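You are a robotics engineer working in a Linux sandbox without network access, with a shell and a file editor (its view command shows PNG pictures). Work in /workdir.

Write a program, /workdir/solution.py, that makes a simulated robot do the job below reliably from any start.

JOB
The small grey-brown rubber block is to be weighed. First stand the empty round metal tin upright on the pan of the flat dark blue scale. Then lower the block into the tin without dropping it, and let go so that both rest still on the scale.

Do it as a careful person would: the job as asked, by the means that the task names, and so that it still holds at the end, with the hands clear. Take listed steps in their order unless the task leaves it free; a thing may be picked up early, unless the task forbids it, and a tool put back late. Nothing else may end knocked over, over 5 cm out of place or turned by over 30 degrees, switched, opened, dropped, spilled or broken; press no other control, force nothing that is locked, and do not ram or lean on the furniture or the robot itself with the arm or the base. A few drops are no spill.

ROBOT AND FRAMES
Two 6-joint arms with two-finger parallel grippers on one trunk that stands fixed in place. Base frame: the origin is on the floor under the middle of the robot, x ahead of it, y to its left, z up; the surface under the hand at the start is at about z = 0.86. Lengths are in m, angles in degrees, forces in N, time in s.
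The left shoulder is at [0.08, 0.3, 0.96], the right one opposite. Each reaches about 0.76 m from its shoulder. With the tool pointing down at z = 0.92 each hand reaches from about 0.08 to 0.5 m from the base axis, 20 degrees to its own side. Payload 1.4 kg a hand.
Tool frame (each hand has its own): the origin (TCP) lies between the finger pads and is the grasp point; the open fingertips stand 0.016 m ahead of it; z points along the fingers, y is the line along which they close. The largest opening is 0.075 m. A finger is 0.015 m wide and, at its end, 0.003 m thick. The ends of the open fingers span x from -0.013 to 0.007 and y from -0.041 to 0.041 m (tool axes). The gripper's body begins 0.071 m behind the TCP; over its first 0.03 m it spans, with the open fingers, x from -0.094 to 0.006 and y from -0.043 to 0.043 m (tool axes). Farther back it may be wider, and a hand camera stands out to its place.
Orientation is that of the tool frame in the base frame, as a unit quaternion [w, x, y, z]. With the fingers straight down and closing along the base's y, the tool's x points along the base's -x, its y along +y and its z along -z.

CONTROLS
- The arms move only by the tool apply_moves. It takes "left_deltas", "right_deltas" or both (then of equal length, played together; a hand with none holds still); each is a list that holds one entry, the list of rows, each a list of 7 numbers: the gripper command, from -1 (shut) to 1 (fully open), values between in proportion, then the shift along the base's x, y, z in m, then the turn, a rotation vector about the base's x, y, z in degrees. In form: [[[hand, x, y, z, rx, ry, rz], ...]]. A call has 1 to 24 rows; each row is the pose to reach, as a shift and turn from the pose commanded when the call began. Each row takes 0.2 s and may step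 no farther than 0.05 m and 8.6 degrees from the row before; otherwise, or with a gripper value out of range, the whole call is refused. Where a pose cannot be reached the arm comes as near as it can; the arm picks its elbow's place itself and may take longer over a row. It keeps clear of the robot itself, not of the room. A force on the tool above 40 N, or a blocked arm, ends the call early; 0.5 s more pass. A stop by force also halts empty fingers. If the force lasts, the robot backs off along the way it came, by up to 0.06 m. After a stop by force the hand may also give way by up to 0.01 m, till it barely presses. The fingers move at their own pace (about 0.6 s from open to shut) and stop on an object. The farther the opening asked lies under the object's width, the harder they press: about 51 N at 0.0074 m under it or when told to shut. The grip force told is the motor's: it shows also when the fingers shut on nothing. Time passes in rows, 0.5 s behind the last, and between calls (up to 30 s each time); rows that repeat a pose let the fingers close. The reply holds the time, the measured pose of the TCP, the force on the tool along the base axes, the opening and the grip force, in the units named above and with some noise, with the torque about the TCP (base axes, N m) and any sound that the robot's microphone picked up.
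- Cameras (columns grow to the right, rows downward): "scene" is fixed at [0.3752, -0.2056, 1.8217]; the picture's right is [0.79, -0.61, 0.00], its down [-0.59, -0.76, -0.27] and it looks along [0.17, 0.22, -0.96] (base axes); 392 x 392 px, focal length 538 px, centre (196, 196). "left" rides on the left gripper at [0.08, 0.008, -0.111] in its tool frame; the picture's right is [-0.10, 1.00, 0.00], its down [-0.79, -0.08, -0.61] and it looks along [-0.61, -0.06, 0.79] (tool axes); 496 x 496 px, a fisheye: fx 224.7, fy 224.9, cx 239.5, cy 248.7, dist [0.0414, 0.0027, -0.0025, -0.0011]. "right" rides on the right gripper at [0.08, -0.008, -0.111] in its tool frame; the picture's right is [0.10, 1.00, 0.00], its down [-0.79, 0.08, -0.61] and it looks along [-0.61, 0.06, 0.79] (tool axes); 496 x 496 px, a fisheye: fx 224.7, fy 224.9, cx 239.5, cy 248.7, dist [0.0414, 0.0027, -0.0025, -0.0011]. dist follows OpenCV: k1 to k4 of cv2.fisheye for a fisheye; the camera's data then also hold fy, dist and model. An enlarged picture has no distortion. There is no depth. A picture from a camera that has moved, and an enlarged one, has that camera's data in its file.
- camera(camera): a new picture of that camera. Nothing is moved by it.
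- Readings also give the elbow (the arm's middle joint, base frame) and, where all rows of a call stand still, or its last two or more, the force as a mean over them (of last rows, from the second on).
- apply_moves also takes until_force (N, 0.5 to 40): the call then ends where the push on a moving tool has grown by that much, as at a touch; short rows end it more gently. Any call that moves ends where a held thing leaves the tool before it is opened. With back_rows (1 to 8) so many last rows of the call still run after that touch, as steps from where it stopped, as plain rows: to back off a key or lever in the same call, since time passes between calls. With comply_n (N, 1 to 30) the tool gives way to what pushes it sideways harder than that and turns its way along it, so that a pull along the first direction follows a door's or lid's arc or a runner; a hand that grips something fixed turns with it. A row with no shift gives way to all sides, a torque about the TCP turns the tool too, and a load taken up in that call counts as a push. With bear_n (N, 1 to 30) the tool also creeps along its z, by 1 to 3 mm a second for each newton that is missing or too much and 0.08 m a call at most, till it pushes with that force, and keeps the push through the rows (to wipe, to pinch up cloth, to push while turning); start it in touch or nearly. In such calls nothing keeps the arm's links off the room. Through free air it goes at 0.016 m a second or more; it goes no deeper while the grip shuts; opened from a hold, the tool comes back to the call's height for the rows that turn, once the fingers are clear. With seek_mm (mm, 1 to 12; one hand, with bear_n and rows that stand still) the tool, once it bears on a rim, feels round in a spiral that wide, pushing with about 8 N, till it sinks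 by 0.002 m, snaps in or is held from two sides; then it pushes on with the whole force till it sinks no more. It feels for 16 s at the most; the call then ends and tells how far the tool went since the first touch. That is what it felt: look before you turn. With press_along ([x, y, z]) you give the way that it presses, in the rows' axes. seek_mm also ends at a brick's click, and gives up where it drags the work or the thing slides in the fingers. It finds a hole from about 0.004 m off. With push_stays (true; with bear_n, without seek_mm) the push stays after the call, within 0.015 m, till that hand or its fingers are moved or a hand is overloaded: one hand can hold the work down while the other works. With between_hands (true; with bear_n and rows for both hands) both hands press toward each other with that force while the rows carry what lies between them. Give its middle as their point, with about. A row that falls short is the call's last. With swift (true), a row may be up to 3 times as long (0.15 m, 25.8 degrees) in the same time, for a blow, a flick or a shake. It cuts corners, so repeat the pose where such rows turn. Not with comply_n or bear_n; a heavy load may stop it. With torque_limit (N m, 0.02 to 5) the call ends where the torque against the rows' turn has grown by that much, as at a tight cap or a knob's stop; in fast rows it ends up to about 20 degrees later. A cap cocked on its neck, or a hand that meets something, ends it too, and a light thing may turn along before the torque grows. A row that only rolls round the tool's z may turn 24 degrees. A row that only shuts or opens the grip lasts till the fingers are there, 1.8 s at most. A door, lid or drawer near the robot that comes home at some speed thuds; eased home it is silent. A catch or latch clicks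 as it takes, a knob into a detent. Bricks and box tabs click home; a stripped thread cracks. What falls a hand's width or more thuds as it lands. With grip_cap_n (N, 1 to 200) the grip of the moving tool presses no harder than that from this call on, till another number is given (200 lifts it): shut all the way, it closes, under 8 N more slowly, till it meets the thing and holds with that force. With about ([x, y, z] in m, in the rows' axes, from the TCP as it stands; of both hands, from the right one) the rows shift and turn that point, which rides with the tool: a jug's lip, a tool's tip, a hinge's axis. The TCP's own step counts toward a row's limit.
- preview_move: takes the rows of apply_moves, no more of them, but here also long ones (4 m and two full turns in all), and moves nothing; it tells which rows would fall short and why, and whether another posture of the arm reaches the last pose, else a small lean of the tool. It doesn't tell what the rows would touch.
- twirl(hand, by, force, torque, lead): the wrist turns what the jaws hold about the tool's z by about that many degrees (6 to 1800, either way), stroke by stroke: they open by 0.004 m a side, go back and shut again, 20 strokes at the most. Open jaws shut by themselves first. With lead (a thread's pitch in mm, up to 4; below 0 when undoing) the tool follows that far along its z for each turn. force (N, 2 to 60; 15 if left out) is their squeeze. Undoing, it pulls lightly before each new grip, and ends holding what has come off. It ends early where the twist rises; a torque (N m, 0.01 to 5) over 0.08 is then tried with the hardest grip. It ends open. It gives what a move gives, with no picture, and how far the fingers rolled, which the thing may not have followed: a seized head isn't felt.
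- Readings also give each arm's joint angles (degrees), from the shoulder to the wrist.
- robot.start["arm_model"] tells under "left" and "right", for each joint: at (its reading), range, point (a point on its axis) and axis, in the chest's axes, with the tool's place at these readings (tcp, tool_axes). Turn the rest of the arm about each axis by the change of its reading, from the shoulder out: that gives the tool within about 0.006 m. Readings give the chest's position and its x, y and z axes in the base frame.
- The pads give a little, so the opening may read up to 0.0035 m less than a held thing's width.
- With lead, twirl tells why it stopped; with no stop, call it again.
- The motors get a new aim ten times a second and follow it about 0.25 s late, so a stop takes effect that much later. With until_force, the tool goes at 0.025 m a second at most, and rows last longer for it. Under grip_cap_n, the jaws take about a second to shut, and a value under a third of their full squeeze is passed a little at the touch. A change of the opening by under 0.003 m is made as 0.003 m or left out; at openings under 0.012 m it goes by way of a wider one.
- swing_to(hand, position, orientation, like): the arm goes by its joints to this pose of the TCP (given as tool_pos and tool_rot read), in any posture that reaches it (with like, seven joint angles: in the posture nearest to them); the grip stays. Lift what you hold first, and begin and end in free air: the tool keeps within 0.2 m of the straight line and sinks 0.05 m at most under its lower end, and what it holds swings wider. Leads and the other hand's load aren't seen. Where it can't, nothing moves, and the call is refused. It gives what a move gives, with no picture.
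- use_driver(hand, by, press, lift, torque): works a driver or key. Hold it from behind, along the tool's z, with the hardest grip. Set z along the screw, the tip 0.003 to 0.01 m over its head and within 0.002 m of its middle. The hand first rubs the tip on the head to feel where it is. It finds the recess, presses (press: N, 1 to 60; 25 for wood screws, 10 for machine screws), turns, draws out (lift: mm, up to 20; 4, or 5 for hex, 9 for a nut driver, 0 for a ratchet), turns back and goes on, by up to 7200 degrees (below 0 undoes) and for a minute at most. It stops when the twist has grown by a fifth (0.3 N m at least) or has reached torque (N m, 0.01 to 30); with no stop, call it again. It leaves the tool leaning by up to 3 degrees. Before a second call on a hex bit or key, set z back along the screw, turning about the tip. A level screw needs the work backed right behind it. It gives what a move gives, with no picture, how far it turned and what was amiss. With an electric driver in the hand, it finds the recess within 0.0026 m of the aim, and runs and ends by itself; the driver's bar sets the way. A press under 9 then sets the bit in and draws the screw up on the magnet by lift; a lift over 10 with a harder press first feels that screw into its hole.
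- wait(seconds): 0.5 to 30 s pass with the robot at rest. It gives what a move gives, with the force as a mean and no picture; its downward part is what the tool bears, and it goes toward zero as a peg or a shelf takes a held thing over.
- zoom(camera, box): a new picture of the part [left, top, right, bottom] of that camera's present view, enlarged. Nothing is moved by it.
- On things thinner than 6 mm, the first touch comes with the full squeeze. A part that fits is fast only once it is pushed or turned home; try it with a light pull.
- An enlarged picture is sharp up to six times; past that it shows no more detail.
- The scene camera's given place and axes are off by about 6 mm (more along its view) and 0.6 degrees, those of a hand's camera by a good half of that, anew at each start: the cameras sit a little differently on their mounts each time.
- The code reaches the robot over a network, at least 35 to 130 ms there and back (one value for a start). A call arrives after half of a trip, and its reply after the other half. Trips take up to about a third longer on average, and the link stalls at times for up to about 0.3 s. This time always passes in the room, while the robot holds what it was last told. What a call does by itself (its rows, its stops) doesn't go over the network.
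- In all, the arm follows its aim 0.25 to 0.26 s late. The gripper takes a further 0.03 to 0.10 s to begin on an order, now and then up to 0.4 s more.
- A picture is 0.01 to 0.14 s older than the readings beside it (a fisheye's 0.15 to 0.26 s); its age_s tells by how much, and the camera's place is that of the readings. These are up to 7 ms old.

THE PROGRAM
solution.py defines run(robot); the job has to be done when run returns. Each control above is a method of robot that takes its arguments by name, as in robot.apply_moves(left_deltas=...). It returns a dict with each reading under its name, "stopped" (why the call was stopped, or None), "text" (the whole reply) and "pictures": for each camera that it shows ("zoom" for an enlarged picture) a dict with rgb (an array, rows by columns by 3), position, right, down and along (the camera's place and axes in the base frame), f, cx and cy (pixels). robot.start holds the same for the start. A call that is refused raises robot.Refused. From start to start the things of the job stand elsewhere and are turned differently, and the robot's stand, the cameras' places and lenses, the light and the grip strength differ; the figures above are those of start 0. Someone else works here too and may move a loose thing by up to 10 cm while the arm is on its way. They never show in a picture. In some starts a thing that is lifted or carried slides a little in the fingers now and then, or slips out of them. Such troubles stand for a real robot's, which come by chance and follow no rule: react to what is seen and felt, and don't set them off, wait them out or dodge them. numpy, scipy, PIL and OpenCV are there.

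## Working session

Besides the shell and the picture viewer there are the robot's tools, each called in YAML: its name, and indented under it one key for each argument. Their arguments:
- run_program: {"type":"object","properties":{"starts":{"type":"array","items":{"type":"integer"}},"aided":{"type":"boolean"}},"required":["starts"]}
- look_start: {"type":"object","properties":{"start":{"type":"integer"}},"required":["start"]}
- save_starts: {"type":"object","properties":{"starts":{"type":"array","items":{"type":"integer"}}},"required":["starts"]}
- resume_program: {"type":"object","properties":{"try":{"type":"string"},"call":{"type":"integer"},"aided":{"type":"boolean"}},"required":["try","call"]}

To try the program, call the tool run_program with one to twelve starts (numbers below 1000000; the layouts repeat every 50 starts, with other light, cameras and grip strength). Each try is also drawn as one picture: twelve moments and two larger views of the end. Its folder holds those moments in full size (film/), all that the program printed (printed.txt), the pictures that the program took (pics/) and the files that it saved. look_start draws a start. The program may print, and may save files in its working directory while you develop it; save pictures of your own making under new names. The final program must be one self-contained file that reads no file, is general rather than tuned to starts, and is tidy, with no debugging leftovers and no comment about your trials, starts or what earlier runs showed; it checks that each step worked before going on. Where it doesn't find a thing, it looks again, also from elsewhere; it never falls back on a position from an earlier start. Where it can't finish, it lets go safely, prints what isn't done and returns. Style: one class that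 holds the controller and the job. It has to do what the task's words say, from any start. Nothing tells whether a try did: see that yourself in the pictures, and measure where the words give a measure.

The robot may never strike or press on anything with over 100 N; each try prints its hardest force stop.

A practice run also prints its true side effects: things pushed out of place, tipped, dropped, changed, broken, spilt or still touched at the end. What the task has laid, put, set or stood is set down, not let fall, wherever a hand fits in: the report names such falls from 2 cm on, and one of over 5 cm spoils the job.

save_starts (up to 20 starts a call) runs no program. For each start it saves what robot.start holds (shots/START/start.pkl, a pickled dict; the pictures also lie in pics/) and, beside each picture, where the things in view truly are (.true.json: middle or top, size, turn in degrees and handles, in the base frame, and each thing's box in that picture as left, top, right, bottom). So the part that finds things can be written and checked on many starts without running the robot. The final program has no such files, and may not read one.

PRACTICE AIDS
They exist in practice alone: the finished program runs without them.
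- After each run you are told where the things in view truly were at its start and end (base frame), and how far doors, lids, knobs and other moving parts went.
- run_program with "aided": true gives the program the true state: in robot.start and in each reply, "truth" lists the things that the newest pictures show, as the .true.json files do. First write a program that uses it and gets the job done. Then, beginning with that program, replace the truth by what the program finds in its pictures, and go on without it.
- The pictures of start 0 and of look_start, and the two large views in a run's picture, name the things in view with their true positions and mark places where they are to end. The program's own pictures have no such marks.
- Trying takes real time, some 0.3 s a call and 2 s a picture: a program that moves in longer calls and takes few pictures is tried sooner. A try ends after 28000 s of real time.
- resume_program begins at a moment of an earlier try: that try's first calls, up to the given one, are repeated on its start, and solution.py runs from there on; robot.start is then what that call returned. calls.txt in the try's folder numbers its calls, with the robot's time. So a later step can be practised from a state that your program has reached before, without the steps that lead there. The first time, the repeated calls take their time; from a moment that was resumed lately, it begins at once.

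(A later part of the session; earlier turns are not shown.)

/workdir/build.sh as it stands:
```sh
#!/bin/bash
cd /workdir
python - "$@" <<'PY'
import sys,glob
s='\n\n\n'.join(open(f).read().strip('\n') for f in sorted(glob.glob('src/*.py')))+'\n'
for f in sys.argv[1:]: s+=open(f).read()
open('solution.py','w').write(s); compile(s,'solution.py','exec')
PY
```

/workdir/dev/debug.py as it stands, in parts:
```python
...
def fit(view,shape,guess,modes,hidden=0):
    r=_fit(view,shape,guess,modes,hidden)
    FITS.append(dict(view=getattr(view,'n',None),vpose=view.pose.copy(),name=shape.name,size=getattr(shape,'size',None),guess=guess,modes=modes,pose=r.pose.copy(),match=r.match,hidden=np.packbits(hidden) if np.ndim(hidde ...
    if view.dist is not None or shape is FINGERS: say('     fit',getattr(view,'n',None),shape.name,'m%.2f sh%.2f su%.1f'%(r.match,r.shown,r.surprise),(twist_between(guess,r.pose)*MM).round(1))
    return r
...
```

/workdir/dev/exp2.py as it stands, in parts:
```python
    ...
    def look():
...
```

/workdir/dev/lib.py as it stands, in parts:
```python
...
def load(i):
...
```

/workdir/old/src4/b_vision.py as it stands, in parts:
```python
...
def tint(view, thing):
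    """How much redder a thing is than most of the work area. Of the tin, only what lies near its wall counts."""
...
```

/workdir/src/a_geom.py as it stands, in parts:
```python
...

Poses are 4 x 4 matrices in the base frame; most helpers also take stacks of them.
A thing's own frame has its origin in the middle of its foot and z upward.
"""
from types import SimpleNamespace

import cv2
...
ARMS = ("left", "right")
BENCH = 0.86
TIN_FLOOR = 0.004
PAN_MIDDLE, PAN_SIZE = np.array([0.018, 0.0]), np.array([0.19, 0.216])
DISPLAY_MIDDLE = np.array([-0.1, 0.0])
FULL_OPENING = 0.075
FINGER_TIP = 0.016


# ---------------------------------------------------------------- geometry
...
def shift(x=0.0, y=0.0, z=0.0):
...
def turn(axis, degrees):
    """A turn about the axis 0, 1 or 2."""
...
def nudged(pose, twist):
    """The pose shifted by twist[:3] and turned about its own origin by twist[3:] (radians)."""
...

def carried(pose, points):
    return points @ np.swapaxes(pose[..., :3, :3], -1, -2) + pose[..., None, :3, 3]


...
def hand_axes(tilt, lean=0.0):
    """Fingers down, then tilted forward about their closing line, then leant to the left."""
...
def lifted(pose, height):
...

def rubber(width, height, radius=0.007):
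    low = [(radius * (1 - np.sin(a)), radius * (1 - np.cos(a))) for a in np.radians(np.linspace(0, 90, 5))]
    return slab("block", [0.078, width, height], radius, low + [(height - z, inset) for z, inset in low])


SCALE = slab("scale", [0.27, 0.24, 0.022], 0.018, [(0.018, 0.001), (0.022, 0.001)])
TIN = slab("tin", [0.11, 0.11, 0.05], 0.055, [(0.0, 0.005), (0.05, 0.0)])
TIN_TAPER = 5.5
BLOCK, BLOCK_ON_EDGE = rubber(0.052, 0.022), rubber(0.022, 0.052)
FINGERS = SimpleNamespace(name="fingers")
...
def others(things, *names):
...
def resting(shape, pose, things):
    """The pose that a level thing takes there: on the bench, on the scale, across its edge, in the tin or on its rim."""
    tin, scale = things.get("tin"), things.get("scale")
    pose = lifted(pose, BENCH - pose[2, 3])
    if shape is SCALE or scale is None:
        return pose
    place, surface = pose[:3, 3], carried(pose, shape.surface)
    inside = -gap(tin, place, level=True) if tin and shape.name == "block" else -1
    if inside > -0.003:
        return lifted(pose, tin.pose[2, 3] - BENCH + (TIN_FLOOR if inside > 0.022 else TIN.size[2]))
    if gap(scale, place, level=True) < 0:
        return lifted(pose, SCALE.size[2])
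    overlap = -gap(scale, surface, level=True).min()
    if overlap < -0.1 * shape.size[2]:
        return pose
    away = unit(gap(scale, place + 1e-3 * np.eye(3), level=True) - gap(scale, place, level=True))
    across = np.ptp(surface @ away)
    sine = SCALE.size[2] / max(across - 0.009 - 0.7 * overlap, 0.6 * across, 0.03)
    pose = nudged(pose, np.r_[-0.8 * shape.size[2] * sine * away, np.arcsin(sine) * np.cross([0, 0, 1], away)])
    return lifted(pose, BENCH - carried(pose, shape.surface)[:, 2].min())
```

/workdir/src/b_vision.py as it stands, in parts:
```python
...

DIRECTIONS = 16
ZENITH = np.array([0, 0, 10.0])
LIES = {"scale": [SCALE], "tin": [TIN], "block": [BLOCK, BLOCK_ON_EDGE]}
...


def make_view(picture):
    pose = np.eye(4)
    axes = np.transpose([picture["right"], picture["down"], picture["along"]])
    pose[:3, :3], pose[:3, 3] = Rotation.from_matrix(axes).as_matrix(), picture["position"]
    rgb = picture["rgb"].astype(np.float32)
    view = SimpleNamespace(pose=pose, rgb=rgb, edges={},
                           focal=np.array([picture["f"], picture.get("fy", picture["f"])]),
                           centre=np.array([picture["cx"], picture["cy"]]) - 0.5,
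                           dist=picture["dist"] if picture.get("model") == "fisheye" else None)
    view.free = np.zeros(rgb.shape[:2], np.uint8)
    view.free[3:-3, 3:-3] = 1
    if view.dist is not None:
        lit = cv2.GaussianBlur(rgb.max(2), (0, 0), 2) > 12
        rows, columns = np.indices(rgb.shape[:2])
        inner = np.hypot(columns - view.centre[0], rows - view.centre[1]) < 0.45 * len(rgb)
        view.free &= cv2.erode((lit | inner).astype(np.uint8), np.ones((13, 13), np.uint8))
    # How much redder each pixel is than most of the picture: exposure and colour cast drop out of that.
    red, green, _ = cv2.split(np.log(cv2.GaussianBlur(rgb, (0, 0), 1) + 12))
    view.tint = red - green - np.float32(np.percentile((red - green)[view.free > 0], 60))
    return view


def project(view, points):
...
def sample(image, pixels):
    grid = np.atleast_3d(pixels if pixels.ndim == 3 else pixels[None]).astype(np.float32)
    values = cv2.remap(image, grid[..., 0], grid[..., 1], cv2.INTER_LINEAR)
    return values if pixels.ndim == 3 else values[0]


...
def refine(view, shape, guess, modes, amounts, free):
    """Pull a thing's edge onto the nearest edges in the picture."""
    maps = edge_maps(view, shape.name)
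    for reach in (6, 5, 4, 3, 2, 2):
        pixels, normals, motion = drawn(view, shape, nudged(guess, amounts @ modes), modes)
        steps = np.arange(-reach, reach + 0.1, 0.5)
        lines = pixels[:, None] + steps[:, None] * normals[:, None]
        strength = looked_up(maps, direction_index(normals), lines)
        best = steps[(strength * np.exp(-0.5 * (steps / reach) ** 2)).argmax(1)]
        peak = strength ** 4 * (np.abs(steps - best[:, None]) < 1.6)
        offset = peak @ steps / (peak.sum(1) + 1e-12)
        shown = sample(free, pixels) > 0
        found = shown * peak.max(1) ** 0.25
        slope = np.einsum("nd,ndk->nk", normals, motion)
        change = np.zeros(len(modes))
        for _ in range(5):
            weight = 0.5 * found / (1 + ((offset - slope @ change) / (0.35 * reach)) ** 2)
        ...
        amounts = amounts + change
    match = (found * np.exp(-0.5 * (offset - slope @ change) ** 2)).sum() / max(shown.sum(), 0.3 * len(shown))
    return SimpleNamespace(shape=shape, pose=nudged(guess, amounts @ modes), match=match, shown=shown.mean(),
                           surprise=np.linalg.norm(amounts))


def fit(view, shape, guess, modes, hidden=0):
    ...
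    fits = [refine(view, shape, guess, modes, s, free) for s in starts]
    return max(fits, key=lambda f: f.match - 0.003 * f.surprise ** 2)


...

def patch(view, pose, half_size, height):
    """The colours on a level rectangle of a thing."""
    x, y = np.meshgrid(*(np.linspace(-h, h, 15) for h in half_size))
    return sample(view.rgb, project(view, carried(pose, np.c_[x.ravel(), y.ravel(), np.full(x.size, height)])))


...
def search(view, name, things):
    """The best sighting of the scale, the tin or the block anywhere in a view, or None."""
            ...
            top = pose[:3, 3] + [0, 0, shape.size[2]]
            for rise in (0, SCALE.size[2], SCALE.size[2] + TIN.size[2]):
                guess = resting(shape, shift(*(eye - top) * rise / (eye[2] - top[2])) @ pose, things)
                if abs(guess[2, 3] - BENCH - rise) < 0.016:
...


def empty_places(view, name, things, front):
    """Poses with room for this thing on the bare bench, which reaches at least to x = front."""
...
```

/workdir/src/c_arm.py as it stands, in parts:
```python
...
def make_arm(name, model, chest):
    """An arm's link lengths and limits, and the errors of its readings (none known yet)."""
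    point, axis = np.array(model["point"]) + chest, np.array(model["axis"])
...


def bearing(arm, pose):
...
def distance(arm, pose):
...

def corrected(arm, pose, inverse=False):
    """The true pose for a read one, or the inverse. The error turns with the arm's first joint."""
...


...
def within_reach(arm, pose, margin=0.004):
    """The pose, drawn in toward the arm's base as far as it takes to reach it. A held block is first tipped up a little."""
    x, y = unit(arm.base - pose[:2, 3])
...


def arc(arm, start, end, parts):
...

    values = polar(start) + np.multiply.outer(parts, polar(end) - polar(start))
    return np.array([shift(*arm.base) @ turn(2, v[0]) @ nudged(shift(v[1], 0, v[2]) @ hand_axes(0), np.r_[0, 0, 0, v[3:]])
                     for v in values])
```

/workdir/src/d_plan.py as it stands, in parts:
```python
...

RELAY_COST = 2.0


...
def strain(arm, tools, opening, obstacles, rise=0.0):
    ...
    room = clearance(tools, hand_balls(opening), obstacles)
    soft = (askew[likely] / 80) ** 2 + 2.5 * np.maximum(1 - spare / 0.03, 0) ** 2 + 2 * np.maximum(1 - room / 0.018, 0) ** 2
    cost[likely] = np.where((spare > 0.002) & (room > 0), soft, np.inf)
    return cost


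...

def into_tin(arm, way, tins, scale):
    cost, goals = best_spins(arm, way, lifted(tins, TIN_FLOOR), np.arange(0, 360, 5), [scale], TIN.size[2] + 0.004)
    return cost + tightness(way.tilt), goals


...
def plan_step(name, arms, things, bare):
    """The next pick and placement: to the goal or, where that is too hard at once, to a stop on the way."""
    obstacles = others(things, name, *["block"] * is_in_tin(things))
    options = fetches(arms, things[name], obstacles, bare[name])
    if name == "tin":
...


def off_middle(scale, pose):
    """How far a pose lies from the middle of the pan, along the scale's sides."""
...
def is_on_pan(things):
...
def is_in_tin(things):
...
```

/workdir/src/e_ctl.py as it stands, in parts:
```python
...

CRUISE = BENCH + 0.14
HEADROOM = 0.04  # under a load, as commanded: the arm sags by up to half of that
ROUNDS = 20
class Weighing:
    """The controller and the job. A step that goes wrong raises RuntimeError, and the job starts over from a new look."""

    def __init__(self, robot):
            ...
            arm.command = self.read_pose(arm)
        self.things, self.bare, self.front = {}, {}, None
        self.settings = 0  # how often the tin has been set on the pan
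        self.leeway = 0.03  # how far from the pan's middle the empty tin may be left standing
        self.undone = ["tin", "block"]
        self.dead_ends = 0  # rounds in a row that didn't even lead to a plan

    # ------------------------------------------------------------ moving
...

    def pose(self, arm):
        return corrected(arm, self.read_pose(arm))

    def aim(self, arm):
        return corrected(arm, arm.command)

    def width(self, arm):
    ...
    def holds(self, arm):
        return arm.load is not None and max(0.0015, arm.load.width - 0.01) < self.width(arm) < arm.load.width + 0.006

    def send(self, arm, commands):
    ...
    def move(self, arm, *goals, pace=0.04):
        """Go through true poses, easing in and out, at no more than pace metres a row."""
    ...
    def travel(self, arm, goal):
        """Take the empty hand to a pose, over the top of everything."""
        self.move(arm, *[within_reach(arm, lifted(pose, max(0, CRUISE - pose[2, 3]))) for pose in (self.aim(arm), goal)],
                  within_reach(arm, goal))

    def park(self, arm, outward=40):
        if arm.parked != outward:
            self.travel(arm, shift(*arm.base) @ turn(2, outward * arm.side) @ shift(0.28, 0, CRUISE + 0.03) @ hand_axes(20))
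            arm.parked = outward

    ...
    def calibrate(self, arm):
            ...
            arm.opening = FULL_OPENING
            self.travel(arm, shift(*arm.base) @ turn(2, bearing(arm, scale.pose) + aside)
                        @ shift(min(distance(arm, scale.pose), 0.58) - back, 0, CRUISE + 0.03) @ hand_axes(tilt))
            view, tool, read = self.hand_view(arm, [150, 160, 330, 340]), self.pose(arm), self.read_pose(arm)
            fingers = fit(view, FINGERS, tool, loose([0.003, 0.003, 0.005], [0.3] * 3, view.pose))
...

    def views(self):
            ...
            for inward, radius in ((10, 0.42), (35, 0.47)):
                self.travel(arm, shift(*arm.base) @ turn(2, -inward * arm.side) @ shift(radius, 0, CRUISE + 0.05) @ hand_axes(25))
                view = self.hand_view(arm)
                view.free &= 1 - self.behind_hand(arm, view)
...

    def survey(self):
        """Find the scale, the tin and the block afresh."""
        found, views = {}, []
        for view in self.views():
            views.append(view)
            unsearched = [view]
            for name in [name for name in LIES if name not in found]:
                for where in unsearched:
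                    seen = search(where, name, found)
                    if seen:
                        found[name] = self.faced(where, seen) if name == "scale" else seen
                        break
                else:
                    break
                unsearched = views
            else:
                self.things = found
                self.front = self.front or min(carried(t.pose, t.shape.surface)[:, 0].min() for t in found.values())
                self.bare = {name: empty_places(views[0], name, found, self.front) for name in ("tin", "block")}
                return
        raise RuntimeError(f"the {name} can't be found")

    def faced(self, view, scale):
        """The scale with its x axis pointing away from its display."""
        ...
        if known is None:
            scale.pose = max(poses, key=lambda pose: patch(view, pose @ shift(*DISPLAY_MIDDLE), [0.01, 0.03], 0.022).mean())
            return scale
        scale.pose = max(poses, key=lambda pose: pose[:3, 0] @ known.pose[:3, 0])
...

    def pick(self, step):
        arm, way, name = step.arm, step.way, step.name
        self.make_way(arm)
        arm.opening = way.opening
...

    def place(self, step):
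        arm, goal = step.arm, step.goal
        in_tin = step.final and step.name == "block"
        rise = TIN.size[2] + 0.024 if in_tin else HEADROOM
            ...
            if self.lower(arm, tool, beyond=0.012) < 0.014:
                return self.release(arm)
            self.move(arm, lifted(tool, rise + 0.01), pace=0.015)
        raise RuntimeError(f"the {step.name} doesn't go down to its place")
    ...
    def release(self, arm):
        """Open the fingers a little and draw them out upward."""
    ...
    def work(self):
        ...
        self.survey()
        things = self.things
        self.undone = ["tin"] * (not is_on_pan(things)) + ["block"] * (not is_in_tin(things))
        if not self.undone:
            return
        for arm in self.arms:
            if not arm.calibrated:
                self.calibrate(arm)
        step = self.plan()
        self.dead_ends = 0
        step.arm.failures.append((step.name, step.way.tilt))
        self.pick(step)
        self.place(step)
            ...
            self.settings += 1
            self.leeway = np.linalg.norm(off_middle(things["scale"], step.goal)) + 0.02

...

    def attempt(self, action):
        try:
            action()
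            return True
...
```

```bash
cd /workdir && python - <<'E'
def edit(f,*pairs):
    s=open(f).read()
    for a,b in pairs:
        assert s.count(a)==1,(f,a,s.count(a)); s=s.replace(a,b)
    open(f,'w').write(s)
edit('src/a_geom.py',
('''Poses are 4 x 4 matrices in the base frame; most helpers also take stacks of them.
A thing's own frame has its origin in the middle of its foot and z upward.
''','''The program works in rounds. Each round finds the three things afresh by their outlines, plans the next pick and
placement for whichever arm does it best, and carries it out under the eye of that hand's camera. The job ends when
a new look, with both hands clear, shows the tin on the pan and the block in it.

Poses are 4 x 4 matrices in the base frame; most helpers also take stacks of them.
A thing's own frame has its origin in the middle of its foot and z upward.
'''),
('''BENCH = 0.86
TIN_FLOOR = 0.004
PAN_MIDDLE, PAN_SIZE = np.array([0.018, 0.0]), np.array([0.19, 0.216])
DISPLAY_MIDDLE = np.array([-0.1, 0.0])
FULL_OPENING = 0.075
FINGER_TIP = 0.016
''','''BENCH = 0.86
TIN_FLOOR = 0.004  # above the tin's foot
TIN_TAPER = 5.5  # degrees by which its wall leans outward
PAN_MIDDLE, PAN_SIZE = np.array([0.018, 0.0]), np.array([0.19, 0.216])  # in the scale's frame
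DISPLAY_MIDDLE = np.array([-0.1, 0.0])
FULL_OPENING = 0.075
FINGER_TIP = 0.016  # ahead of the TCP
'''),
('TIN_TAPER = 5.5\nBLOCK','BLOCK'),
('''def carried(pose, points):
''','''def carried(pose, points):
    """Points given in the frame of a pose, in the frame that the pose is given in."""
'''),
('''def rubber(width, height, radius=0.007):
''','''def rubber(width, height, radius=0.007):
    """The block, with its edges rounded all over."""
'''),
('''"""The pose that a level thing takes there: on the bench, on the scale, across its edge, in the tin or on its rim."""''',
 '''"""How a thing comes to rest there: on the bench, on the scale, across its edge, in the tin or on its rim."""'''))
edit('src/b_vision.py',
('''DIRECTIONS = 16
''','''DIRECTIONS = 16  # of edges
'''),
('''LIES = {"scale": [SCALE], "tin": [TIN], "block": [BLOCK, BLOCK_ON_EDGE]}
LEAST_MATCH = {"scale": 0.3, "tin": 0.5, "block": 0.4}
LEAST_CLOSE_MATCH = {"scale": 0.3, "tin": 0.45, "block": 0.34}
TINTS = {"scale": (-0.5, -0.05), "tin": (-0.1, 0.025), "block": (0.03, 0.15)}
''','''LIES = {"scale": [SCALE], "tin": [TIN], "block": [BLOCK, BLOCK_ON_EDGE]}  # the ways in which each thing may lie
LEAST_MATCH = {"scale": 0.3, "tin": 0.5, "block": 0.4}  # of an outline with a picture's edges, from 0 to 1
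LEAST_CLOSE_MATCH = {"scale": 0.3, "tin": 0.45, "block": 0.34}
TINTS = {"scale": (-0.5, -0.05), "tin": (-0.1, 0.025), "block": (0.03, 0.15)}  # log of red over green
'''),
('''def make_view(picture):
''','''def make_view(picture):
    """A picture with its camera, a mask of the pixels that are free to use, and its tint."""
'''),
('''    return SimpleNamespace(shape=shape, pose=nudged(guess, amounts @ modes), match=match, shown=shown.mean(),
                           surprise=np.linalg.norm(amounts))''','''    return SimpleNamespace(shape=shape, pose=nudged(guess, amounts @ modes), match=match, surprise=amounts @ amounts)'''),
('0.003 * f.surprise ** 2)','0.003 * f.surprise)'),
('grid = np.atleast_3d(pixels if pixels.ndim == 3 else pixels[None]).astype(np.float32)','grid = (pixels if pixels.ndim == 3 else pixels[None]).astype(np.float32)'),
('''def patch(view, pose, half_size, height):
    """The colours on a level rectangle of a thing."""
    x, y = np.meshgrid(*(np.linspace(-h, h, 15) for h in half_size))
    return sample(view.rgb, project(view, carried(pose, np.c_[x.ravel(), y.ravel(), np.full(x.size, height)])))
''','''def display_brightness(view, pose):
    """How bright it is where a scale at this pose has its display."""
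    x, y = np.meshgrid(np.linspace(-0.01, 0.01, 15), np.linspace(-0.03, 0.03, 15))
    points = np.c_[DISPLAY_MIDDLE + np.c_[x.ravel(), y.ravel()], np.full(x.size, SCALE.size[2])]
    return sample(view.rgb, project(view, carried(pose, points))).mean()
'''),
('''            for rise in (0, SCALE.size[2], SCALE.size[2] + TIN.size[2]):
''','''            for rise in (0, SCALE.size[2], SCALE.size[2] + TIN.size[2]):  # it may rest higher along the line of sight
'''))
edit('src/c_arm.py',
('''    """An arm's link lengths and limits, and the errors of its readings (none known yet)."""''','''    """An arm's link lengths and limits, the errors of its readings (none known yet) and its state."""'''),
('''def corrected(arm, pose, inverse=False):''','''def outlook(arm, heading, radius, height, tilt):
    """A pose of the tool that faces away from the arm's base."""
    return shift(*arm.base) @ turn(2, heading) @ shift(radius, 0, height) @ hand_axes(tilt)


def corrected(arm, pose, inverse=False):'''),
('''"""The pose, drawn in toward the arm's base as far as it takes to reach it. A held block is first tipped up a little."""''',
 '''"""The pose, drawn in toward the arm's base until it can be reached. A held block is first tipped up a little."""'''),
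('''    return np.array([shift(*arm.base) @ turn(2, v[0]) @ nudged(shift(v[1], 0, v[2]) @ hand_axes(0), np.r_[0, 0, 0, v[3:]])
                     for v in values])''','''    return np.array([nudged(outlook(arm, *v[:3], 0), np.r_[0, 0, 0, turn(2, v[0])[:3, :3] @ v[3:]]) for v in values])'''))
edit('src/d_plan.py',
('RELAY_COST = 2.0\n','RELAY_COST = 2.0  # of setting a thing down on the way, to take it again otherwise or with the other hand\n'),
('''    soft = (askew[likely] / 80) ** 2 + 2.5 * np.maximum(1 - spare / 0.03, 0) ** 2 + 2 * np.maximum(1 - room / 0.018, 0) ** 2
    cost[likely] = np.where((spare > 0.002) & (room > 0), soft, np.inf)''','''    narrow = 2.5 * np.maximum(1 - spare / 0.03, 0) ** 2 + 2 * np.maximum(1 - room / 0.018, 0) ** 2
    cost[likely] = np.where((spare > 0.002) & (room > 0), narrow + (askew[likely] / 80) ** 2, np.inf)'''),
('''def into_tin(arm, way, tins, scale):
''','''def into_tin(arm, way, tins, scale):
    """For each place of the tin, the cost and the pose with which the block is best lowered into it."""
'''),
('''    obstacles = others(things, name, *["block"] * is_in_tin(things))
''','''    obstacles = [things["scale"]] if is_in_tin(things) else others(things, name)
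'''))
edit('src/e_ctl.py',
('''CRUISE = BENCH + 0.14
''','''CRUISE = BENCH + 0.14  # the least height at which an empty hand travels
'''),
('''"""The controller and the job. A step that goes wrong raises RuntimeError, and the job starts over from a new look."""''',
 '''"""The controller and the job. A step that goes wrong raises RuntimeError; a new round then begins."""'''),
('''        self.things, self.bare, self.front = {}, {}, None
''','''        self.things = {}  # as last seen
        self.bare = {}  # where on the bench the tin or the block could be set down
        self.front = None  # how near the bench is known to come
'''),
('''        self.undone = ["tin", "block"]
''','''        self.undone = ["tin", "block"]
        self.lowered = False  # whether the last thing set down was the block, in the tin
'''),
('''    def pose(self, arm):
''','''    def pose(self, arm):
        """Where the tool truly is."""
'''),
('''    def aim(self, arm):
''','''    def aim(self, arm):
        """Where it would be if the joints followed their command exactly."""
'''),
('''        return arm.load is not None and max(0.0015, arm.load.width - 0.01) < self.width(arm) < arm.load.width + 0.006
''','''        return bool(arm.load) and max(0.0015, arm.load.width - 0.01) < self.width(arm) < arm.load.width + 0.006
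'''),
('''        self.move(arm, *[within_reach(arm, lifted(pose, max(0, CRUISE - pose[2, 3]))) for pose in (self.aim(arm), goal)],
                  within_reach(arm, goal))
''','''        above = [lifted(pose, max(0, CRUISE - pose[2, 3])) for pose in (self.aim(arm), goal)]
        self.move(arm, *[within_reach(arm, pose) for pose in (*above, goal)])
'''),
('''        if arm.parked != outward:
            self.travel(arm, shift(*arm.base) @ turn(2, outward * arm.side) @ shift(0.28, 0, CRUISE + 0.03) @ hand_axes(20))
''','''        """Take the hand out of the way and out of the scene camera's view."""
        if arm.parked != outward:
            self.travel(arm, outlook(arm, outward * arm.side, 0.28, CRUISE + 0.03, 20))
'''),
('''            self.travel(arm, shift(*arm.base) @ turn(2, bearing(arm, scale.pose) + aside)
                        @ shift(min(distance(arm, scale.pose), 0.58) - back, 0, CRUISE + 0.03) @ hand_axes(tilt))
''','''            radius = min(distance(arm, scale.pose), 0.58) - back
            self.travel(arm, outlook(arm, bearing(arm, scale.pose) + aside, radius, CRUISE + 0.03, tilt))
'''),
('''                self.travel(arm, shift(*arm.base) @ turn(2, -inward * arm.side) @ shift(radius, 0, CRUISE + 0.05) @ hand_axes(25))
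''','''                self.travel(arm, outlook(arm, -inward * arm.side, radius, CRUISE + 0.05, 25))
'''),
('''        """Find the scale, the tin and the block afresh."""
        found, views = {}, []
        for view in self.views():
            views.append(view)
            unsearched = [view]
            for name in [name for name in LIES if name not in found]:
                for where in unsearched:
                    seen = search(where, name, found)
                    if seen:
                        found[name] = self.faced(where, seen) if name == "scale" else seen
                        break
                else:
                    break
                unsearched = views
            else:
                self.things = found
                self.front = self.front or min(carried(t.pose, t.shape.surface)[:, 0].min() for t in found.values())
                self.bare = {name: empty_places(views[0], name, found, self.front) for name in ("tin", "block")}
                return
        raise RuntimeError(f"the {name} can't be found")
''','''        """Find the scale, the tin and the block afresh, taking no more views than are needed."""
        found = {}
        overview, *supplies = tee(self.views(), 1 + len(LIES))
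        for name, views in zip(LIES, supplies):
            for view in views:
                seen = search(view, name, found)
                if seen:
                    found[name] = self.faced(view, seen) if name == "scale" else seen
                    break
            else:
                raise RuntimeError(f"the {name} can't be found")
        self.things, view = found, next(overview)
        self.front = self.front or min(carried(t.pose, t.shape.surface)[:, 0].min() for t in found.values())
        self.bare = {name: empty_places(view, name, found, self.front) for name in ("tin", "block")}
'''),
('''            scale.pose = max(poses, key=lambda pose: patch(view, pose @ shift(*DISPLAY_MIDDLE), [0.01, 0.03], 0.022).mean())
''','''            scale.pose = max(poses, key=lambda pose: display_brightness(view, pose))
'''),
('''    def pick(self, step):
''','''    def pick(self, step):
        """Close in on a thing, looking twice on the way; grip it, lift it and see that it has come along."""
'''),
('''    def place(self, step):
''','''    def place(self, step):
        """Carry the load over its goal, line it up by sight, lower it until it is borne, and let go."""
'''),
('''                return self.release(arm)
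''','''                self.lowered = in_tin
                self.release(arm)
                return
'''),
('''        things = self.things
        self.undone = ["tin"] * (not is_on_pan(things)) + ["block"] * (not is_in_tin(things))
''','''        self.undone = [name for name, done in (("tin", is_on_pan), ("block", is_in_tin)) if not done(self.things)]
'''),
('''        step.arm.failures.append((step.name, step.way.tilt))
''','''        step.arm.failures.append((step.name, step.way.tilt))  # until it has worked: a failed way is shunned
'''),
('off_middle(things["scale"], step.goal)','off_middle(self.things["scale"], step.goal)'),
('''    def attempt(self, action):
''','''    def attempt(self, action):
        """Whether an action went through. If not, the hands that were at work have to be freed."""
'''),
('''        if not self.undone:
            print("The tin stands on the pan, with the block in it.")
''','''        if not self.undone:
            print("The tin stands on the pan, with the block in it.")
            if not self.lowered:
                print("Not done as asked: the block was not lowered all the way into the tin by hand.")
'''))
edit('src/a_geom.py',('from types import SimpleNamespace\n','from itertools import tee\nfrom types import SimpleNamespace\n'))
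edit('dev/debug.py',("'m%.2f sh%.2f su%.1f'%(r.match,r.shown,r.surprise)","'m%.2f su%.1f'%(r.match,r.surprise**.5)"))
E
./build.sh && awk 'length>120{print FILENAME": "FNR": "$0}' src/*.py; cat dev/summ.py; python - <<'E'
import numpy as np,pickle,glob
def ld(dir):
    g={}
    for f in sorted(glob.glob(dir+'/[a-d]_*.py')): exec(open(f).read(),g)
    return g
A,B=ld('old/src5'),ld('src'); d=pickle.load(open('shots/0/start.pkl','rb'))
arm=A['make_arm']('left',d['arm_model']['left'],np.array(d['chest position']))
p=A['shift'](0.4,0.1,1.0)@A['turn'](2,50)@A['hand_axes'](30,10); q=A['shift'](0.5,0.4,0.9)@A['turn'](2,-70)@A['hand_axes'](10,-5)
print(np.abs(A['arc'](arm,p,q,np.linspace(0,1,9))-B['arc'](arm,p,q,np.linspace(0,1,9))).max())
E
```

```text
import sys,glob,re
for d in sorted(glob.glob(f'runs/{sys.argv[1]}_*'),key=lambda d:int(d.split('start')[1])):
    t=open(d+'/dbg.txt').read().split('\n')
    print(d,[l[:110] for l in t if 'TEXT' in l or 'SETBACK' in l], 'low',[round(float(re.findall(r'-?[\d.]+',l)[2])) for l in t if 'LOWERED' in l])
1.3877787807814457e-16
```

```bash
cd /workdir && ./build.sh dev/debug.py && grep -c INJECT solution.py
```

```text
0
```

run_program:
  starts: [76,62,21,159,172,178,151,153,157,164,167,183]
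  aided: true

```text
start 76: the program ran to its end; ended at 96 s after 59 calls; force stops 0; side effects: none; picture: runs/019_start76/film.png
truly, at the start (base frame, m): tack tin middle [0.655, -0.265, 0.885], turned -171.0 degrees; bench scale pan top [0.598, -0.05, 0.882], turned -90.0 degrees; crepe rubber block middle [0.374, -0.249, 0.871], turned -92.0 degrees; bench scale tare button middle [0.479, -0.128, 0.883], slid to -0.0 (shut 0.0, open 0.002); tissue sheet middle [0.54, -0.51, 0.86], its own corners [[0.678, -0.653, 0.86], [0.662, -0.353, 0.86], [0.402, -0.367, 0.86], [0.418, -0.667, 0.86]], 100% lying open; bench scale middle [0.58, -0.05, 0.871], turned -90.0 degrees
truly, at the end (base frame, m): tack tin middle [0.576, -0.059, 0.907], turned -143.0 degrees; bench scale pan top [0.598, -0.05, 0.882], turned -90.0 degrees; crepe rubber block middle [0.576, -0.059, 0.897], turned -155.0 degrees; tissue sheet middle [0.54, -0.51, 0.86], its own corners [[0.678, -0.653, 0.86], [0.662, -0.353, 0.86], [0.402, -0.367, 0.86], [0.418, -0.667, 0.86]], 100% lying open; bench scale tare button middle [0.479, -0.128, 0.883], slid to -0.0 (shut 0.0, open 0.002)
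truly, parts that move: bench scale tare button slides from 0 (shut) to 2 (open) mm: -0 at the start, -0 to -0 on the way, -0 at the end; detector switch turns from 0 (shut) to 90 (open) degrees: 0 at the start, 0 to 0 on the way, 0 at the end
STEP tin right c4.1 tilt38 lean6 final True goal[ 0.573 -0.056  0.882] sl37/44
STEP block right c3.1 tilt34 lean0 final True goal[ 0.578 -0.053  0.886] sl43/26
The tin stands on the pan, with the block in it.

start 62: the program ran to its end; ended at 119 s after 71 calls; force stops 0; side effects: none; picture: runs/019_start62/film.png
truly, at the start (base frame, m): tack tin middle [0.662, -0.019, 0.885], turned -172.0 degrees; bench scale pan top [0.548, 0.263, 0.882], turned -90.0 degrees; crepe rubber block middle [0.386, 0.031, 0.871], turned -111.0 degrees; bench scale tare button middle [0.429, 0.185, 0.883], slid to -0.0 (shut 0.0, open 0.002); tissue sheet middle [0.49, -0.46, 0.86], its own corners [[0.628, -0.603, 0.86], [0.612, -0.303, 0.86], [0.352, -0.317, 0.86], [0.368, -0.617, 0.86]], 100% lying open; bench scale middle [0.53, 0.263, 0.871], turned -90.0 degrees; inspection ticket middle [0.74, -0.31, 0.86], turned -87.0 degrees; inspection ticket middle [0.74, -0.2, 0.86], turned -89.0 degrees; inspection ticket middle [0.74, -0.42, 0.86], turned -89.0 degrees
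truly, at the end (base frame, m): tack tin middle [0.548, 0.265, 0.907], turned -169.0 degrees; bench scale pan top [0.548, 0.263, 0.882], turned -90.0 degrees; crepe rubber block middle [0.548, 0.266, 0.897], turned -5.0 degrees; tissue sheet middle [0.49, -0.46, 0.86], its own corners [[0.628, -0.603, 0.86], [0.612, -0.303, 0.86], [0.352, -0.317, 0.86], [0.368, -0.617, 0.86]], 100% lying open; bench scale tare button middle [0.429, 0.185, 0.883], slid to -0.0 (shut 0.0, open 0.002); bench scale middle [0.53, 0.263, 0.871], turned -90.0 degrees
truly, parts that move: bench scale tare button slides from 0 (shut) to 2 (open) mm: -0 at the start, -0 to -0 on the way, -0 at the end
STEP tin left c2.0 tilt50 lean14 final True goal[0.543 0.278 0.882] sl27/137
STEP block left c1.1 tilt20 lean0 final True goal[0.543 0.278 0.886] sl57/44
Setback: the block is not where it was
STEP block left c1.7 tilt25 lean0 final True goal[0.542 0.278 0.886] sl53/64
The tin stands on the pan, with the block in it.

start 21: the program ran to its end; ended at 169 s after 107 calls; force stops 0; side effects: none; picture: runs/019_start21/film.png
truly, at the start (base frame, m): tack tin middle [0.69, -0.138, 0.885], turned 89.0 degrees; bench scale pan top [0.598, 0.143, 0.882], turned -90.0 degrees; crepe rubber block middle [0.528, -0.069, 0.871], turned 67.0 degrees; tissue sheet middle [0.54, -0.46, 0.86], its own corners [[0.678, -0.603, 0.86], [0.662, -0.303, 0.86], [0.402, -0.317, 0.86], [0.418, -0.617, 0.86]], 100% lying open; bench scale middle [0.58, 0.143, 0.871], turned -90.0 degrees; bench scale tare button middle [0.479, 0.065, 0.883], slid to -0.0 (shut 0.0, open 0.002); inspection ticket middle [0.79, -0.31, 0.86], turned -87.0 degrees; inspection ticket middle [0.79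, -0.2, 0.86], turned -89.0 degrees; inspection ticket middle [0.79, -0.42, 0.86], turned -89.0 degrees
truly, at the end (base frame, m): tack tin middle [0.579, 0.133, 0.907], turned 109.0 degrees; bench scale pan top [0.598, 0.143, 0.882], turned -90.0 degrees; crepe rubber block middle [0.579, 0.133, 0.897], turned -20.0 degrees; tissue sheet middle [0.54, -0.46, 0.86], its own corners [[0.678, -0.603, 0.86], [0.662, -0.303, 0.86], [0.402, -0.317, 0.86], [0.418, -0.617, 0.86]], 100% lying open
truly, parts that move: bench scale tare button slides from 0 (shut) to 2 (open) mm: -0 at the start, -0 to -0 on the way, -0 at the end; detector switch turns from 0 (shut) to 90 (open) degrees: 0 at the start, 0 to 0 on the way, 0 at the end
STEP tin right c6.1 tilt50 lean6 final True goal[0.57  0.118 0.882] sl33/15
STEP block right c3.9 tilt30 lean0 final False goal[ 0.5  -0.05  0.86] sl38/51
STEP block left c1.4 tilt30 lean0 final True goal[0.577 0.119 0.886] sl21/37
Setback: the block is not where it was
STEP block left c2.4 tilt25 lean0 final True goal[0.577 0.119 0.886] sl37/17
The tin stands on the pan, with the block in it.

start 159: the program ran to its end; ended at 130 s after 84 calls; force stops 0; side effects: none; picture: runs/019_start159/film.png
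truly, at the start (base frame, m): tack tin middle [0.716, -0.195, 0.885], turned 30.0 degrees; bench scale pan top [0.694, 0.1, 0.882], turned -90.0 degrees; crepe rubber block middle [0.494, -0.113, 0.871], turned 167.0 degrees; tissue sheet middle [0.59, -0.46, 0.86], its own corners [[0.728, -0.603, 0.86], [0.712, -0.303, 0.86], [0.452, -0.317, 0.86], [0.468, -0.617, 0.86]], 100% lying open; bench scale tare button middle [0.575, 0.022, 0.883], slid to -0.0 (shut 0.0, open 0.002); bench scale middle [0.676, 0.1, 0.871], turned -90.0 degrees; inspection ticket middle [0.84, -0.31, 0.86], turned -87.0 degrees
truly, at the end (base frame, m): tack tin middle [0.656, 0.116, 0.907], turned 118.0 degrees; bench scale pan top [0.694, 0.1, 0.882], turned -90.0 degrees; crepe rubber block middle [0.656, 0.116, 0.897], turned 164.0 degrees; tissue sheet middle [0.59, -0.46, 0.86], its own corners [[0.728, -0.603, 0.86], [0.712, -0.303, 0.86], [0.452, -0.317, 0.86], [0.468, -0.617, 0.86]], 100% lying open
truly, parts that move: bench scale tare button slides from 0 (shut) to 2 (open) mm: -0 at the start, -0 to -0 on the way, -0 at the end
STEP tin right c13.9 tilt50 lean6 final False goal[ 0.62 -0.11  0.86] sl23/79
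STEP tin left c11.1 tilt50 lean22 final True goal[0.66  0.106 0.882] sl24/34
STEP block left c7.2 tilt46 lean0 final True goal[0.662 0.111 0.886] sl39/20
The tin stands on the pan, with the block in it.

start 172: the program ran to its end; ended at 114 s after 71 calls; force stops 0; side effects: none; picture: runs/019_start172/film.png
truly, at the start (base frame, m): tack tin middle [0.74, -0.212, 0.885], turned -7.0 degrees; bench scale pan top [0.648, 0.014, 0.882], turned -90.0 degrees; crepe rubber block middle [0.545, -0.255, 0.871], turned -58.0 degrees; bench scale tare button middle [0.529, -0.064, 0.883], slid to -0.0 (shut 0.0, open 0.002); tissue sheet middle [0.59, -0.51, 0.86], its own corners [[0.728, -0.653, 0.86], [0.712, -0.353, 0.86], [0.452, -0.367, 0.86], [0.468, -0.667, 0.86]], 100% lying open; bench scale middle [0.63, 0.014, 0.871], turned -90.0 degrees; inspection ticket middle [0.84, -0.25, 0.86], turned -89.0 degrees; inspection ticket middle [0.84, -0.36, 0.86], turned -87.0 degrees
truly, at the end (base frame, m): tack tin middle [0.607, -0.004, 0.907], turned 38.0 degrees; bench scale pan top [0.648, 0.014, 0.882], turned -90.0 degrees; crepe rubber block middle [0.607, -0.003, 0.897], turned 29.0 degrees; tissue sheet middle [0.59, -0.51, 0.86], its own corners [[0.728, -0.653, 0.86], [0.712, -0.353, 0.86], [0.452, -0.367, 0.86], [0.468, -0.667, 0.86]], 100% lying open
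truly, parts that move: bench scale tare button slides from 0 (shut) to 2 (open) mm: -0 at the start, -0 to -0 on the way, -0 at the end; detector switch turns from 0 (shut) to 90 (open) degrees: 0 at the start, 0 to 0 on the way, 0 at the end
STEP tin right c12.8 tilt50 lean22 final True goal[0.607 0.003 0.882] sl27/33
STEP block right c8.3 tilt46 lean0 final True goal[0.603 0.007 0.886] sl63/14
Setback: the block is not where it was
STEP block right c9.8 tilt46 lean0 final True goal[0.603 0.007 0.886] sl24/14
The tin stands on the pan, with the block in it.

start 178: the program ran to its end; ended at 94 s after 63 calls; force stops 0; side effects: none; picture: runs/019_start178/film.png
truly, at the start (base frame, m): tack tin middle [0.682, -0.174, 0.885], turned -173.0 degrees; bench scale pan top [0.648, 0.033, 0.882], turned -90.0 degrees; crepe rubber block middle [0.443, -0.184, 0.871], turned 16.0 degrees; tissue sheet middle [0.59, -0.41, 0.86], its own corners [[0.728, -0.553, 0.86], [0.712, -0.253, 0.86], [0.452, -0.267, 0.86], [0.468, -0.567, 0.86]], 100% lying open; bench scale tare button middle [0.529, -0.045, 0.883], slid to -0.0 (shut 0.0, open 0.002); bench scale middle [0.63, 0.033, 0.871], turned -90.0 degrees; inspection ticket middle [0.84, -0.26, 0.86], turned -87.0 degrees; inspection ticket middle [0.84, -0.37, 0.86], turned -89.0 degrees
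truly, at the end (base frame, m): tack tin middle [0.617, 0.007, 0.907], turned -165.0 degrees; bench scale pan top [0.648, 0.033, 0.882], turned -90.0 degrees; crepe rubber block middle [0.616, 0.008, 0.897], turned 25.0 degrees; tissue sheet middle [0.59, -0.41, 0.86], its own corners [[0.728, -0.553, 0.86], [0.712, -0.253, 0.86], [0.452, -0.267, 0.86], [0.468, -0.567, 0.86]], 100% lying open
truly, parts that move: bench scale tare button slides from 0 (shut) to 2 (open) mm: -0 at the start, -0 to -0 on the way, -0 at the end
STEP tin right c10.3 tilt45 lean6 final True goal[0.617 0.008 0.882] sl33/30
STEP block right c7.6 tilt46 lean0 final True goal[0.618 0.01  0.886] sl75/14
The tin stands on the pan, with the block in it.

start 151: the program ran to its end; ended at 156 s after 102 calls; force stops 0; side effects: none; picture: runs/019_start151/film.png
truly, at the start (base frame, m): tack tin middle [0.595, -0.143, 0.885], turned -92.0 degrees; bench scale pan top [0.532, 0.15, 0.882], turned -90.0 degrees; crepe rubber block middle [0.434, -0.03, 0.871], turned -158.0 degrees; tissue sheet middle [0.59, -0.41, 0.86], its own corners [[0.728, -0.553, 0.86], [0.712, -0.253, 0.86], [0.452, -0.267, 0.86], [0.468, -0.567, 0.86]], 100% lying open; bench scale tare button middle [0.413, 0.072, 0.883], slid to -0.0 (shut 0.0, open 0.002); bench scale middle [0.514, 0.15, 0.871], turned -90.0 degrees; inspection ticket middle [0.84, -0.26, 0.86], turned -87.0 degrees
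truly, at the end (base frame, m): tack tin middle [0.524, 0.141, 0.907], turned -79.0 degrees; bench scale pan top [0.532, 0.15, 0.882], turned -90.0 degrees; crepe rubber block middle [0.524, 0.141, 0.897], turned 160.0 degrees; tissue sheet middle [0.59, -0.41, 0.86], its own corners [[0.728, -0.553, 0.86], [0.712, -0.253, 0.86], [0.452, -0.267, 0.86], [0.468, -0.567, 0.86]], 100% lying open; bench scale middle [0.514, 0.15, 0.871], turned -90.0 degrees
truly, parts that move: bench scale tare button slides from 0 (shut) to 2 (open) mm: -0 at the start, -0 to -0 on the way, -0 at the end
STEP tin right c2.0 tilt50 lean6 final True goal[0.523 0.141 0.882] sl100/27
STEP block left c1.1 tilt25 lean0 final True goal[0.523 0.142 0.886] sl27/60
Setback: the block is not where it was
STEP block right c3.0 tilt20 lean0 final False goal[ 0.46 -0.05  0.86] sl55/46
STEP block left c0.7 tilt25 lean0 final True goal[0.523 0.142 0.886] sl23/60
The tin stands on the pan, with the block in it.

start 153: the program ran to its end; ended at 95 s after 60 calls; force stops 0; side effects: none; picture: runs/019_start153/film.png
truly, at the start (base frame, m): tack tin middle [0.678, -0.207, 0.885], turned -132.0 degrees; bench scale pan top [0.57, 0.05, 0.882], turned -90.0 degrees; crepe rubber block middle [0.475, -0.186, 0.871], turned 138.0 degrees; bench scale tare button middle [0.451, -0.028, 0.883], slid to -0.0 (shut 0.0, open 0.002); tissue sheet middle [0.59, -0.51, 0.86], its own corners [[0.728, -0.653, 0.86], [0.712, -0.353, 0.86], [0.452, -0.367, 0.86], [0.468, -0.667, 0.86]], 100% lying open; bench scale middle [0.552, 0.05, 0.871], turned -90.0 degrees; inspection ticket middle [0.84, -0.25, 0.86], turned -89.0 degrees; inspection ticket middle [0.84, -0.36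, 0.86], turned -87.0 degrees
truly, at the end (base frame, m): tack tin middle [0.543, 0.032, 0.907], turned -104.0 degrees; bench scale pan top [0.57, 0.05, 0.882], turned -90.0 degrees; crepe rubber block middle [0.543, 0.032, 0.897], turned -145.0 degrees; tissue sheet middle [0.59, -0.51, 0.86], its own corners [[0.728, -0.653, 0.86], [0.712, -0.353, 0.86], [0.452, -0.367, 0.86], [0.468, -0.667, 0.86]], 100% lying open
truly, parts that move: bench scale tare button slides from 0 (shut) to 2 (open) mm: -0 at the start, -0 to -0 on the way, -0 at the end; detector switch turns from 0 (shut) to 90 (open) degrees: 0 at the start, 0 to 0 on the way, 0 at the end
STEP tin right c6.0 tilt45 lean6 final True goal[0.547 0.028 0.882] sl28/52
STEP block right c4.3 tilt38 lean0 final True goal[0.549 0.031 0.886] sl81/22
The tin stands on the pan, with the block in it.

start 157: the program ran to its end; ended at 159 s after 98 calls; force stops 0; side effects: none; picture: runs/019_start157/film.png
truly, at the start (base frame, m): tack tin middle [0.729, -0.105, 0.885], turned -10.0 degrees; bench scale pan top [0.548, 0.128, 0.882], turned -90.0 degrees; crepe rubber block middle [0.409, -0.15, 0.871], turned 123.0 degrees; bench scale middle [0.53, 0.128, 0.871], turned -90.0 degrees; tissue sheet middle [0.49, -0.51, 0.86], its own corners [[0.628, -0.653, 0.86], [0.612, -0.353, 0.86], [0.352, -0.367, 0.86], [0.368, -0.667, 0.86]], 100% lying open; bench scale tare button middle [0.429, 0.05, 0.883], slid to -0.0 (shut 0.0, open 0.002); inspection ticket middle [0.74, -0.25, 0.86], turned -89.0 degrees; inspection ticket middle [0.74, -0.36, 0.86], turned -87.0 degrees; inspection ticket middle [0.74, -0.47, 0.86], turned -89.0 degrees
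truly, at the end (base frame, m): tack tin middle [0.536, 0.128, 0.907], turned 2.0 degrees; bench scale pan top [0.548, 0.128, 0.882], turned -90.0 degrees; crepe rubber block middle [0.536, 0.128, 0.897], turned 159.0 degrees; tissue sheet middle [0.49, -0.51, 0.86], its own corners [[0.628, -0.653, 0.86], [0.612, -0.353, 0.86], [0.352, -0.367, 0.86], [0.368, -0.667, 0.86]], 100% lying open
truly, parts that move: bench scale tare button slides from 0 (shut) to 2 (open) mm: -0 at the start, -0 to -0 on the way, -0 at the end; detector switch turns from 0 (shut) to 90 (open) degrees: 0 at the start, 0 to 0 on the way, 0 at the end
STEP tin right c5.0 tilt50 lean22 final True goal[0.547 0.123 0.882] sl10/28
STEP block left c1.9 tilt34 lean0 final True goal[0.545 0.123 0.886] sl26/74
Setback: the block is not where it was
STEP block left c3.4 tilt42 lean0 final False goal[ 0.44 -0.07  0.86] sl29/103
STEP block left c0.5 tilt25 lean0 final True goal[0.545 0.123 0.886] sl33/38
The tin stands on the pan, with the block in it.

start 164: the program ran to its end; ended at 159 s after 99 calls; force stops 0; side effects: none; picture: runs/019_start164/film.png
truly, at the start (base frame, m): tack tin middle [0.563, -0.066, 0.885], turned -125.0 degrees; bench scale pan top [0.492, 0.15, 0.882], turned -90.0 degrees; crepe rubber block middle [0.381, -0.157, 0.871], turned 12.0 degrees; tissue sheet middle [0.54, -0.41, 0.86], its own corners [[0.678, -0.553, 0.86], [0.662, -0.253, 0.86], [0.402, -0.267, 0.86], [0.418, -0.567, 0.86]], 100% lying open; bench scale middle [0.474, 0.15, 0.871], turned -90.0 degrees; bench scale tare button middle [0.373, 0.072, 0.883], slid to -0.0 (shut 0.0, open 0.002); inspection ticket middle [0.79, -0.26, 0.86], turned -87.0 degrees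; inspection ticket middle [0.79, -0.37, 0.86], turned -89.0 degrees; inspection ticket middle [0.79, -0.15, 0.86], turned -89.0 degrees
truly, at the end (base frame, m): tack tin middle [0.493, 0.151, 0.907], turned -114.0 degrees; bench scale pan top [0.492, 0.15, 0.882], turned -90.0 degrees; crepe rubber block middle [0.493, 0.152, 0.897], turned -20.0 degrees; tissue sheet middle [0.54, -0.41, 0.86], its own corners [[0.678, -0.553, 0.86], [0.662, -0.253, 0.86], [0.402, -0.267, 0.86], [0.418, -0.567, 0.86]], 100% lying open; bench scale middle [0.474, 0.15, 0.871], turned -90.0 degrees
truly, parts that move: bench scale tare button slides from 0 (shut) to 2 (open) mm: -0 at the start, -0 to -0 on the way, -0 at the end; detector switch turns from 0 (shut) to 90 (open) degrees: 0 at the start, 0 to 0 on the way, 0 at the end
STEP tin left c3.4 tilt45 lean6 final True goal[0.483 0.147 0.882] sl26/144
Setback: the tin is not where it was
STEP tin right c3.4 tilt45 lean6 final True goal[0.483 0.147 0.882] sl52/25
STEP block right c3.0 tilt20 lean0 final False goal[ 0.4  -0.05  0.86] sl95/63
STEP block left c0.5 tilt20 lean0 final True goal[0.486 0.148 0.886] sl23/56
The tin stands on the pan, with the block in it.

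start 167: the program ran to its end; ended at 146 s after 93 calls; force stops 0; side effects: none; picture: runs/019_start167/film.png
truly, at the start (base frame, m): tack tin middle [0.735, -0.09, 0.885], turned -82.0 degrees; bench scale pan top [0.598, 0.178, 0.882], turned -90.0 degrees; crepe rubber block middle [0.425, -0.126, 0.871], turned 93.0 degrees; tissue sheet middle [0.54, -0.46, 0.86], its own corners [[0.678, -0.603, 0.86], [0.662, -0.303, 0.86], [0.402, -0.317, 0.86], [0.418, -0.617, 0.86]], 100% lying open; bench scale tare button middle [0.479, 0.1, 0.883], slid to -0.0 (shut 0.0, open 0.002); bench scale middle [0.58, 0.178, 0.871], turned -90.0 degrees; inspection ticket middle [0.79, -0.31, 0.86], turned -87.0 degrees; inspection ticket middle [0.79, -0.2, 0.86], turned -89.0 degrees; inspection ticket middle [0.79, -0.42, 0.86], turned -89.0 degrees
truly, at the end (base frame, m): tack tin middle [0.592, 0.18, 0.907], turned 7.0 degrees; bench scale pan top [0.598, 0.178, 0.882], turned -90.0 degrees; crepe rubber block middle [0.592, 0.18, 0.897], turned 165.0 degrees; tissue sheet middle [0.54, -0.46, 0.86], its own corners [[0.678, -0.603, 0.86], [0.662, -0.303, 0.86], [0.402, -0.317, 0.86], [0.418, -0.617, 0.86]], 100% lying open; bench scale tare button middle [0.479, 0.1, 0.883], slid to -0.0 (shut 0.0, open 0.002); bench scale middle [0.58, 0.178, 0.871], turned -90.0 degrees
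truly, parts that move: bench scale tare button slides from 0 (shut) to 2 (open) mm: -0 at the start, -0 to -0 on the way, -0 at the end; detector switch turns from 0 (shut) to 90 (open) degrees: 0 at the start, 0 to 0 on the way, 0 at the end
STEP tin right c7.3 tilt50 lean30 final False goal[ 0.5  -0.05  0.86] sl23/134
STEP tin left c1.7 tilt30 lean6 final True goal[0.587 0.17  0.882] sl29/37
Setback: the tin is not where it was
STEP tin left c2.4 tilt38 lean6 final True goal[0.587 0.17  0.882] sl30/71
STEP block left c1.6 tilt30 lean0 final True goal[0.59  0.166 0.886] sl18/39
The tin stands on the pan, with the block in it.

start 183: the program ran to its end; ended at 94 s after 60 calls; force stops 0; side effects: none; picture: runs/019_start183/film.png
truly, at the start (base frame, m): tack tin middle [0.556, -0.212, 0.885], turned 12.0 degrees; bench scale pan top [0.548, -0.011, 0.882], turned -90.0 degrees; crepe rubber block middle [0.332, -0.228, 0.871], turned 74.0 degrees; tissue sheet middle [0.49, -0.46, 0.86], its own corners [[0.628, -0.603, 0.86], [0.612, -0.303, 0.86], [0.352, -0.317, 0.86], [0.368, -0.617, 0.86]], 100% lying open; bench scale tare button middle [0.429, -0.089, 0.883], slid to -0.0 (shut 0.0, open 0.002); bench scale middle [0.53, -0.011, 0.871], turned -90.0 degrees; inspection ticket middle [0.74, -0.31, 0.86], turned -87.0 degrees; inspection ticket middle [0.74, -0.2, 0.86], turned -89.0 degrees; inspection ticket middle [0.74, -0.42, 0.86], turned -89.0 degrees
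truly, at the end (base frame, m): tack tin middle [0.537, -0.02, 0.907], turned 29.0 degrees; bench scale pan top [0.548, -0.011, 0.882], turned -90.0 degrees; crepe rubber block middle [0.537, -0.02, 0.897], turned 30.0 degrees; tissue sheet middle [0.49, -0.46, 0.86], its own corners [[0.628, -0.603, 0.86], [0.612, -0.303, 0.86], [0.352, -0.317, 0.86], [0.368, -0.617, 0.86]], 100% lying open; bench scale tare button middle [0.429, -0.089, 0.883], slid to -0.0 (shut 0.0, open 0.002)
truly, parts that move: bench scale tare button slides from 0 (shut) to 2 (open) mm: -0 at the start, -0 to -0 on the way, -0 at the end; detector switch turns from 0 (shut) to 90 (open) degrees: 0 at the start, 0 to 0 on the way, 0 at the end
STEP tin right c2.4 tilt30 lean6 final True goal[ 0.529 -0.026  0.882] sl78/31
STEP block right c1.7 tilt30 lean0 final True goal[ 0.529 -0.025  0.886] sl90/30
The tin stands on the pan, with the block in it.
```

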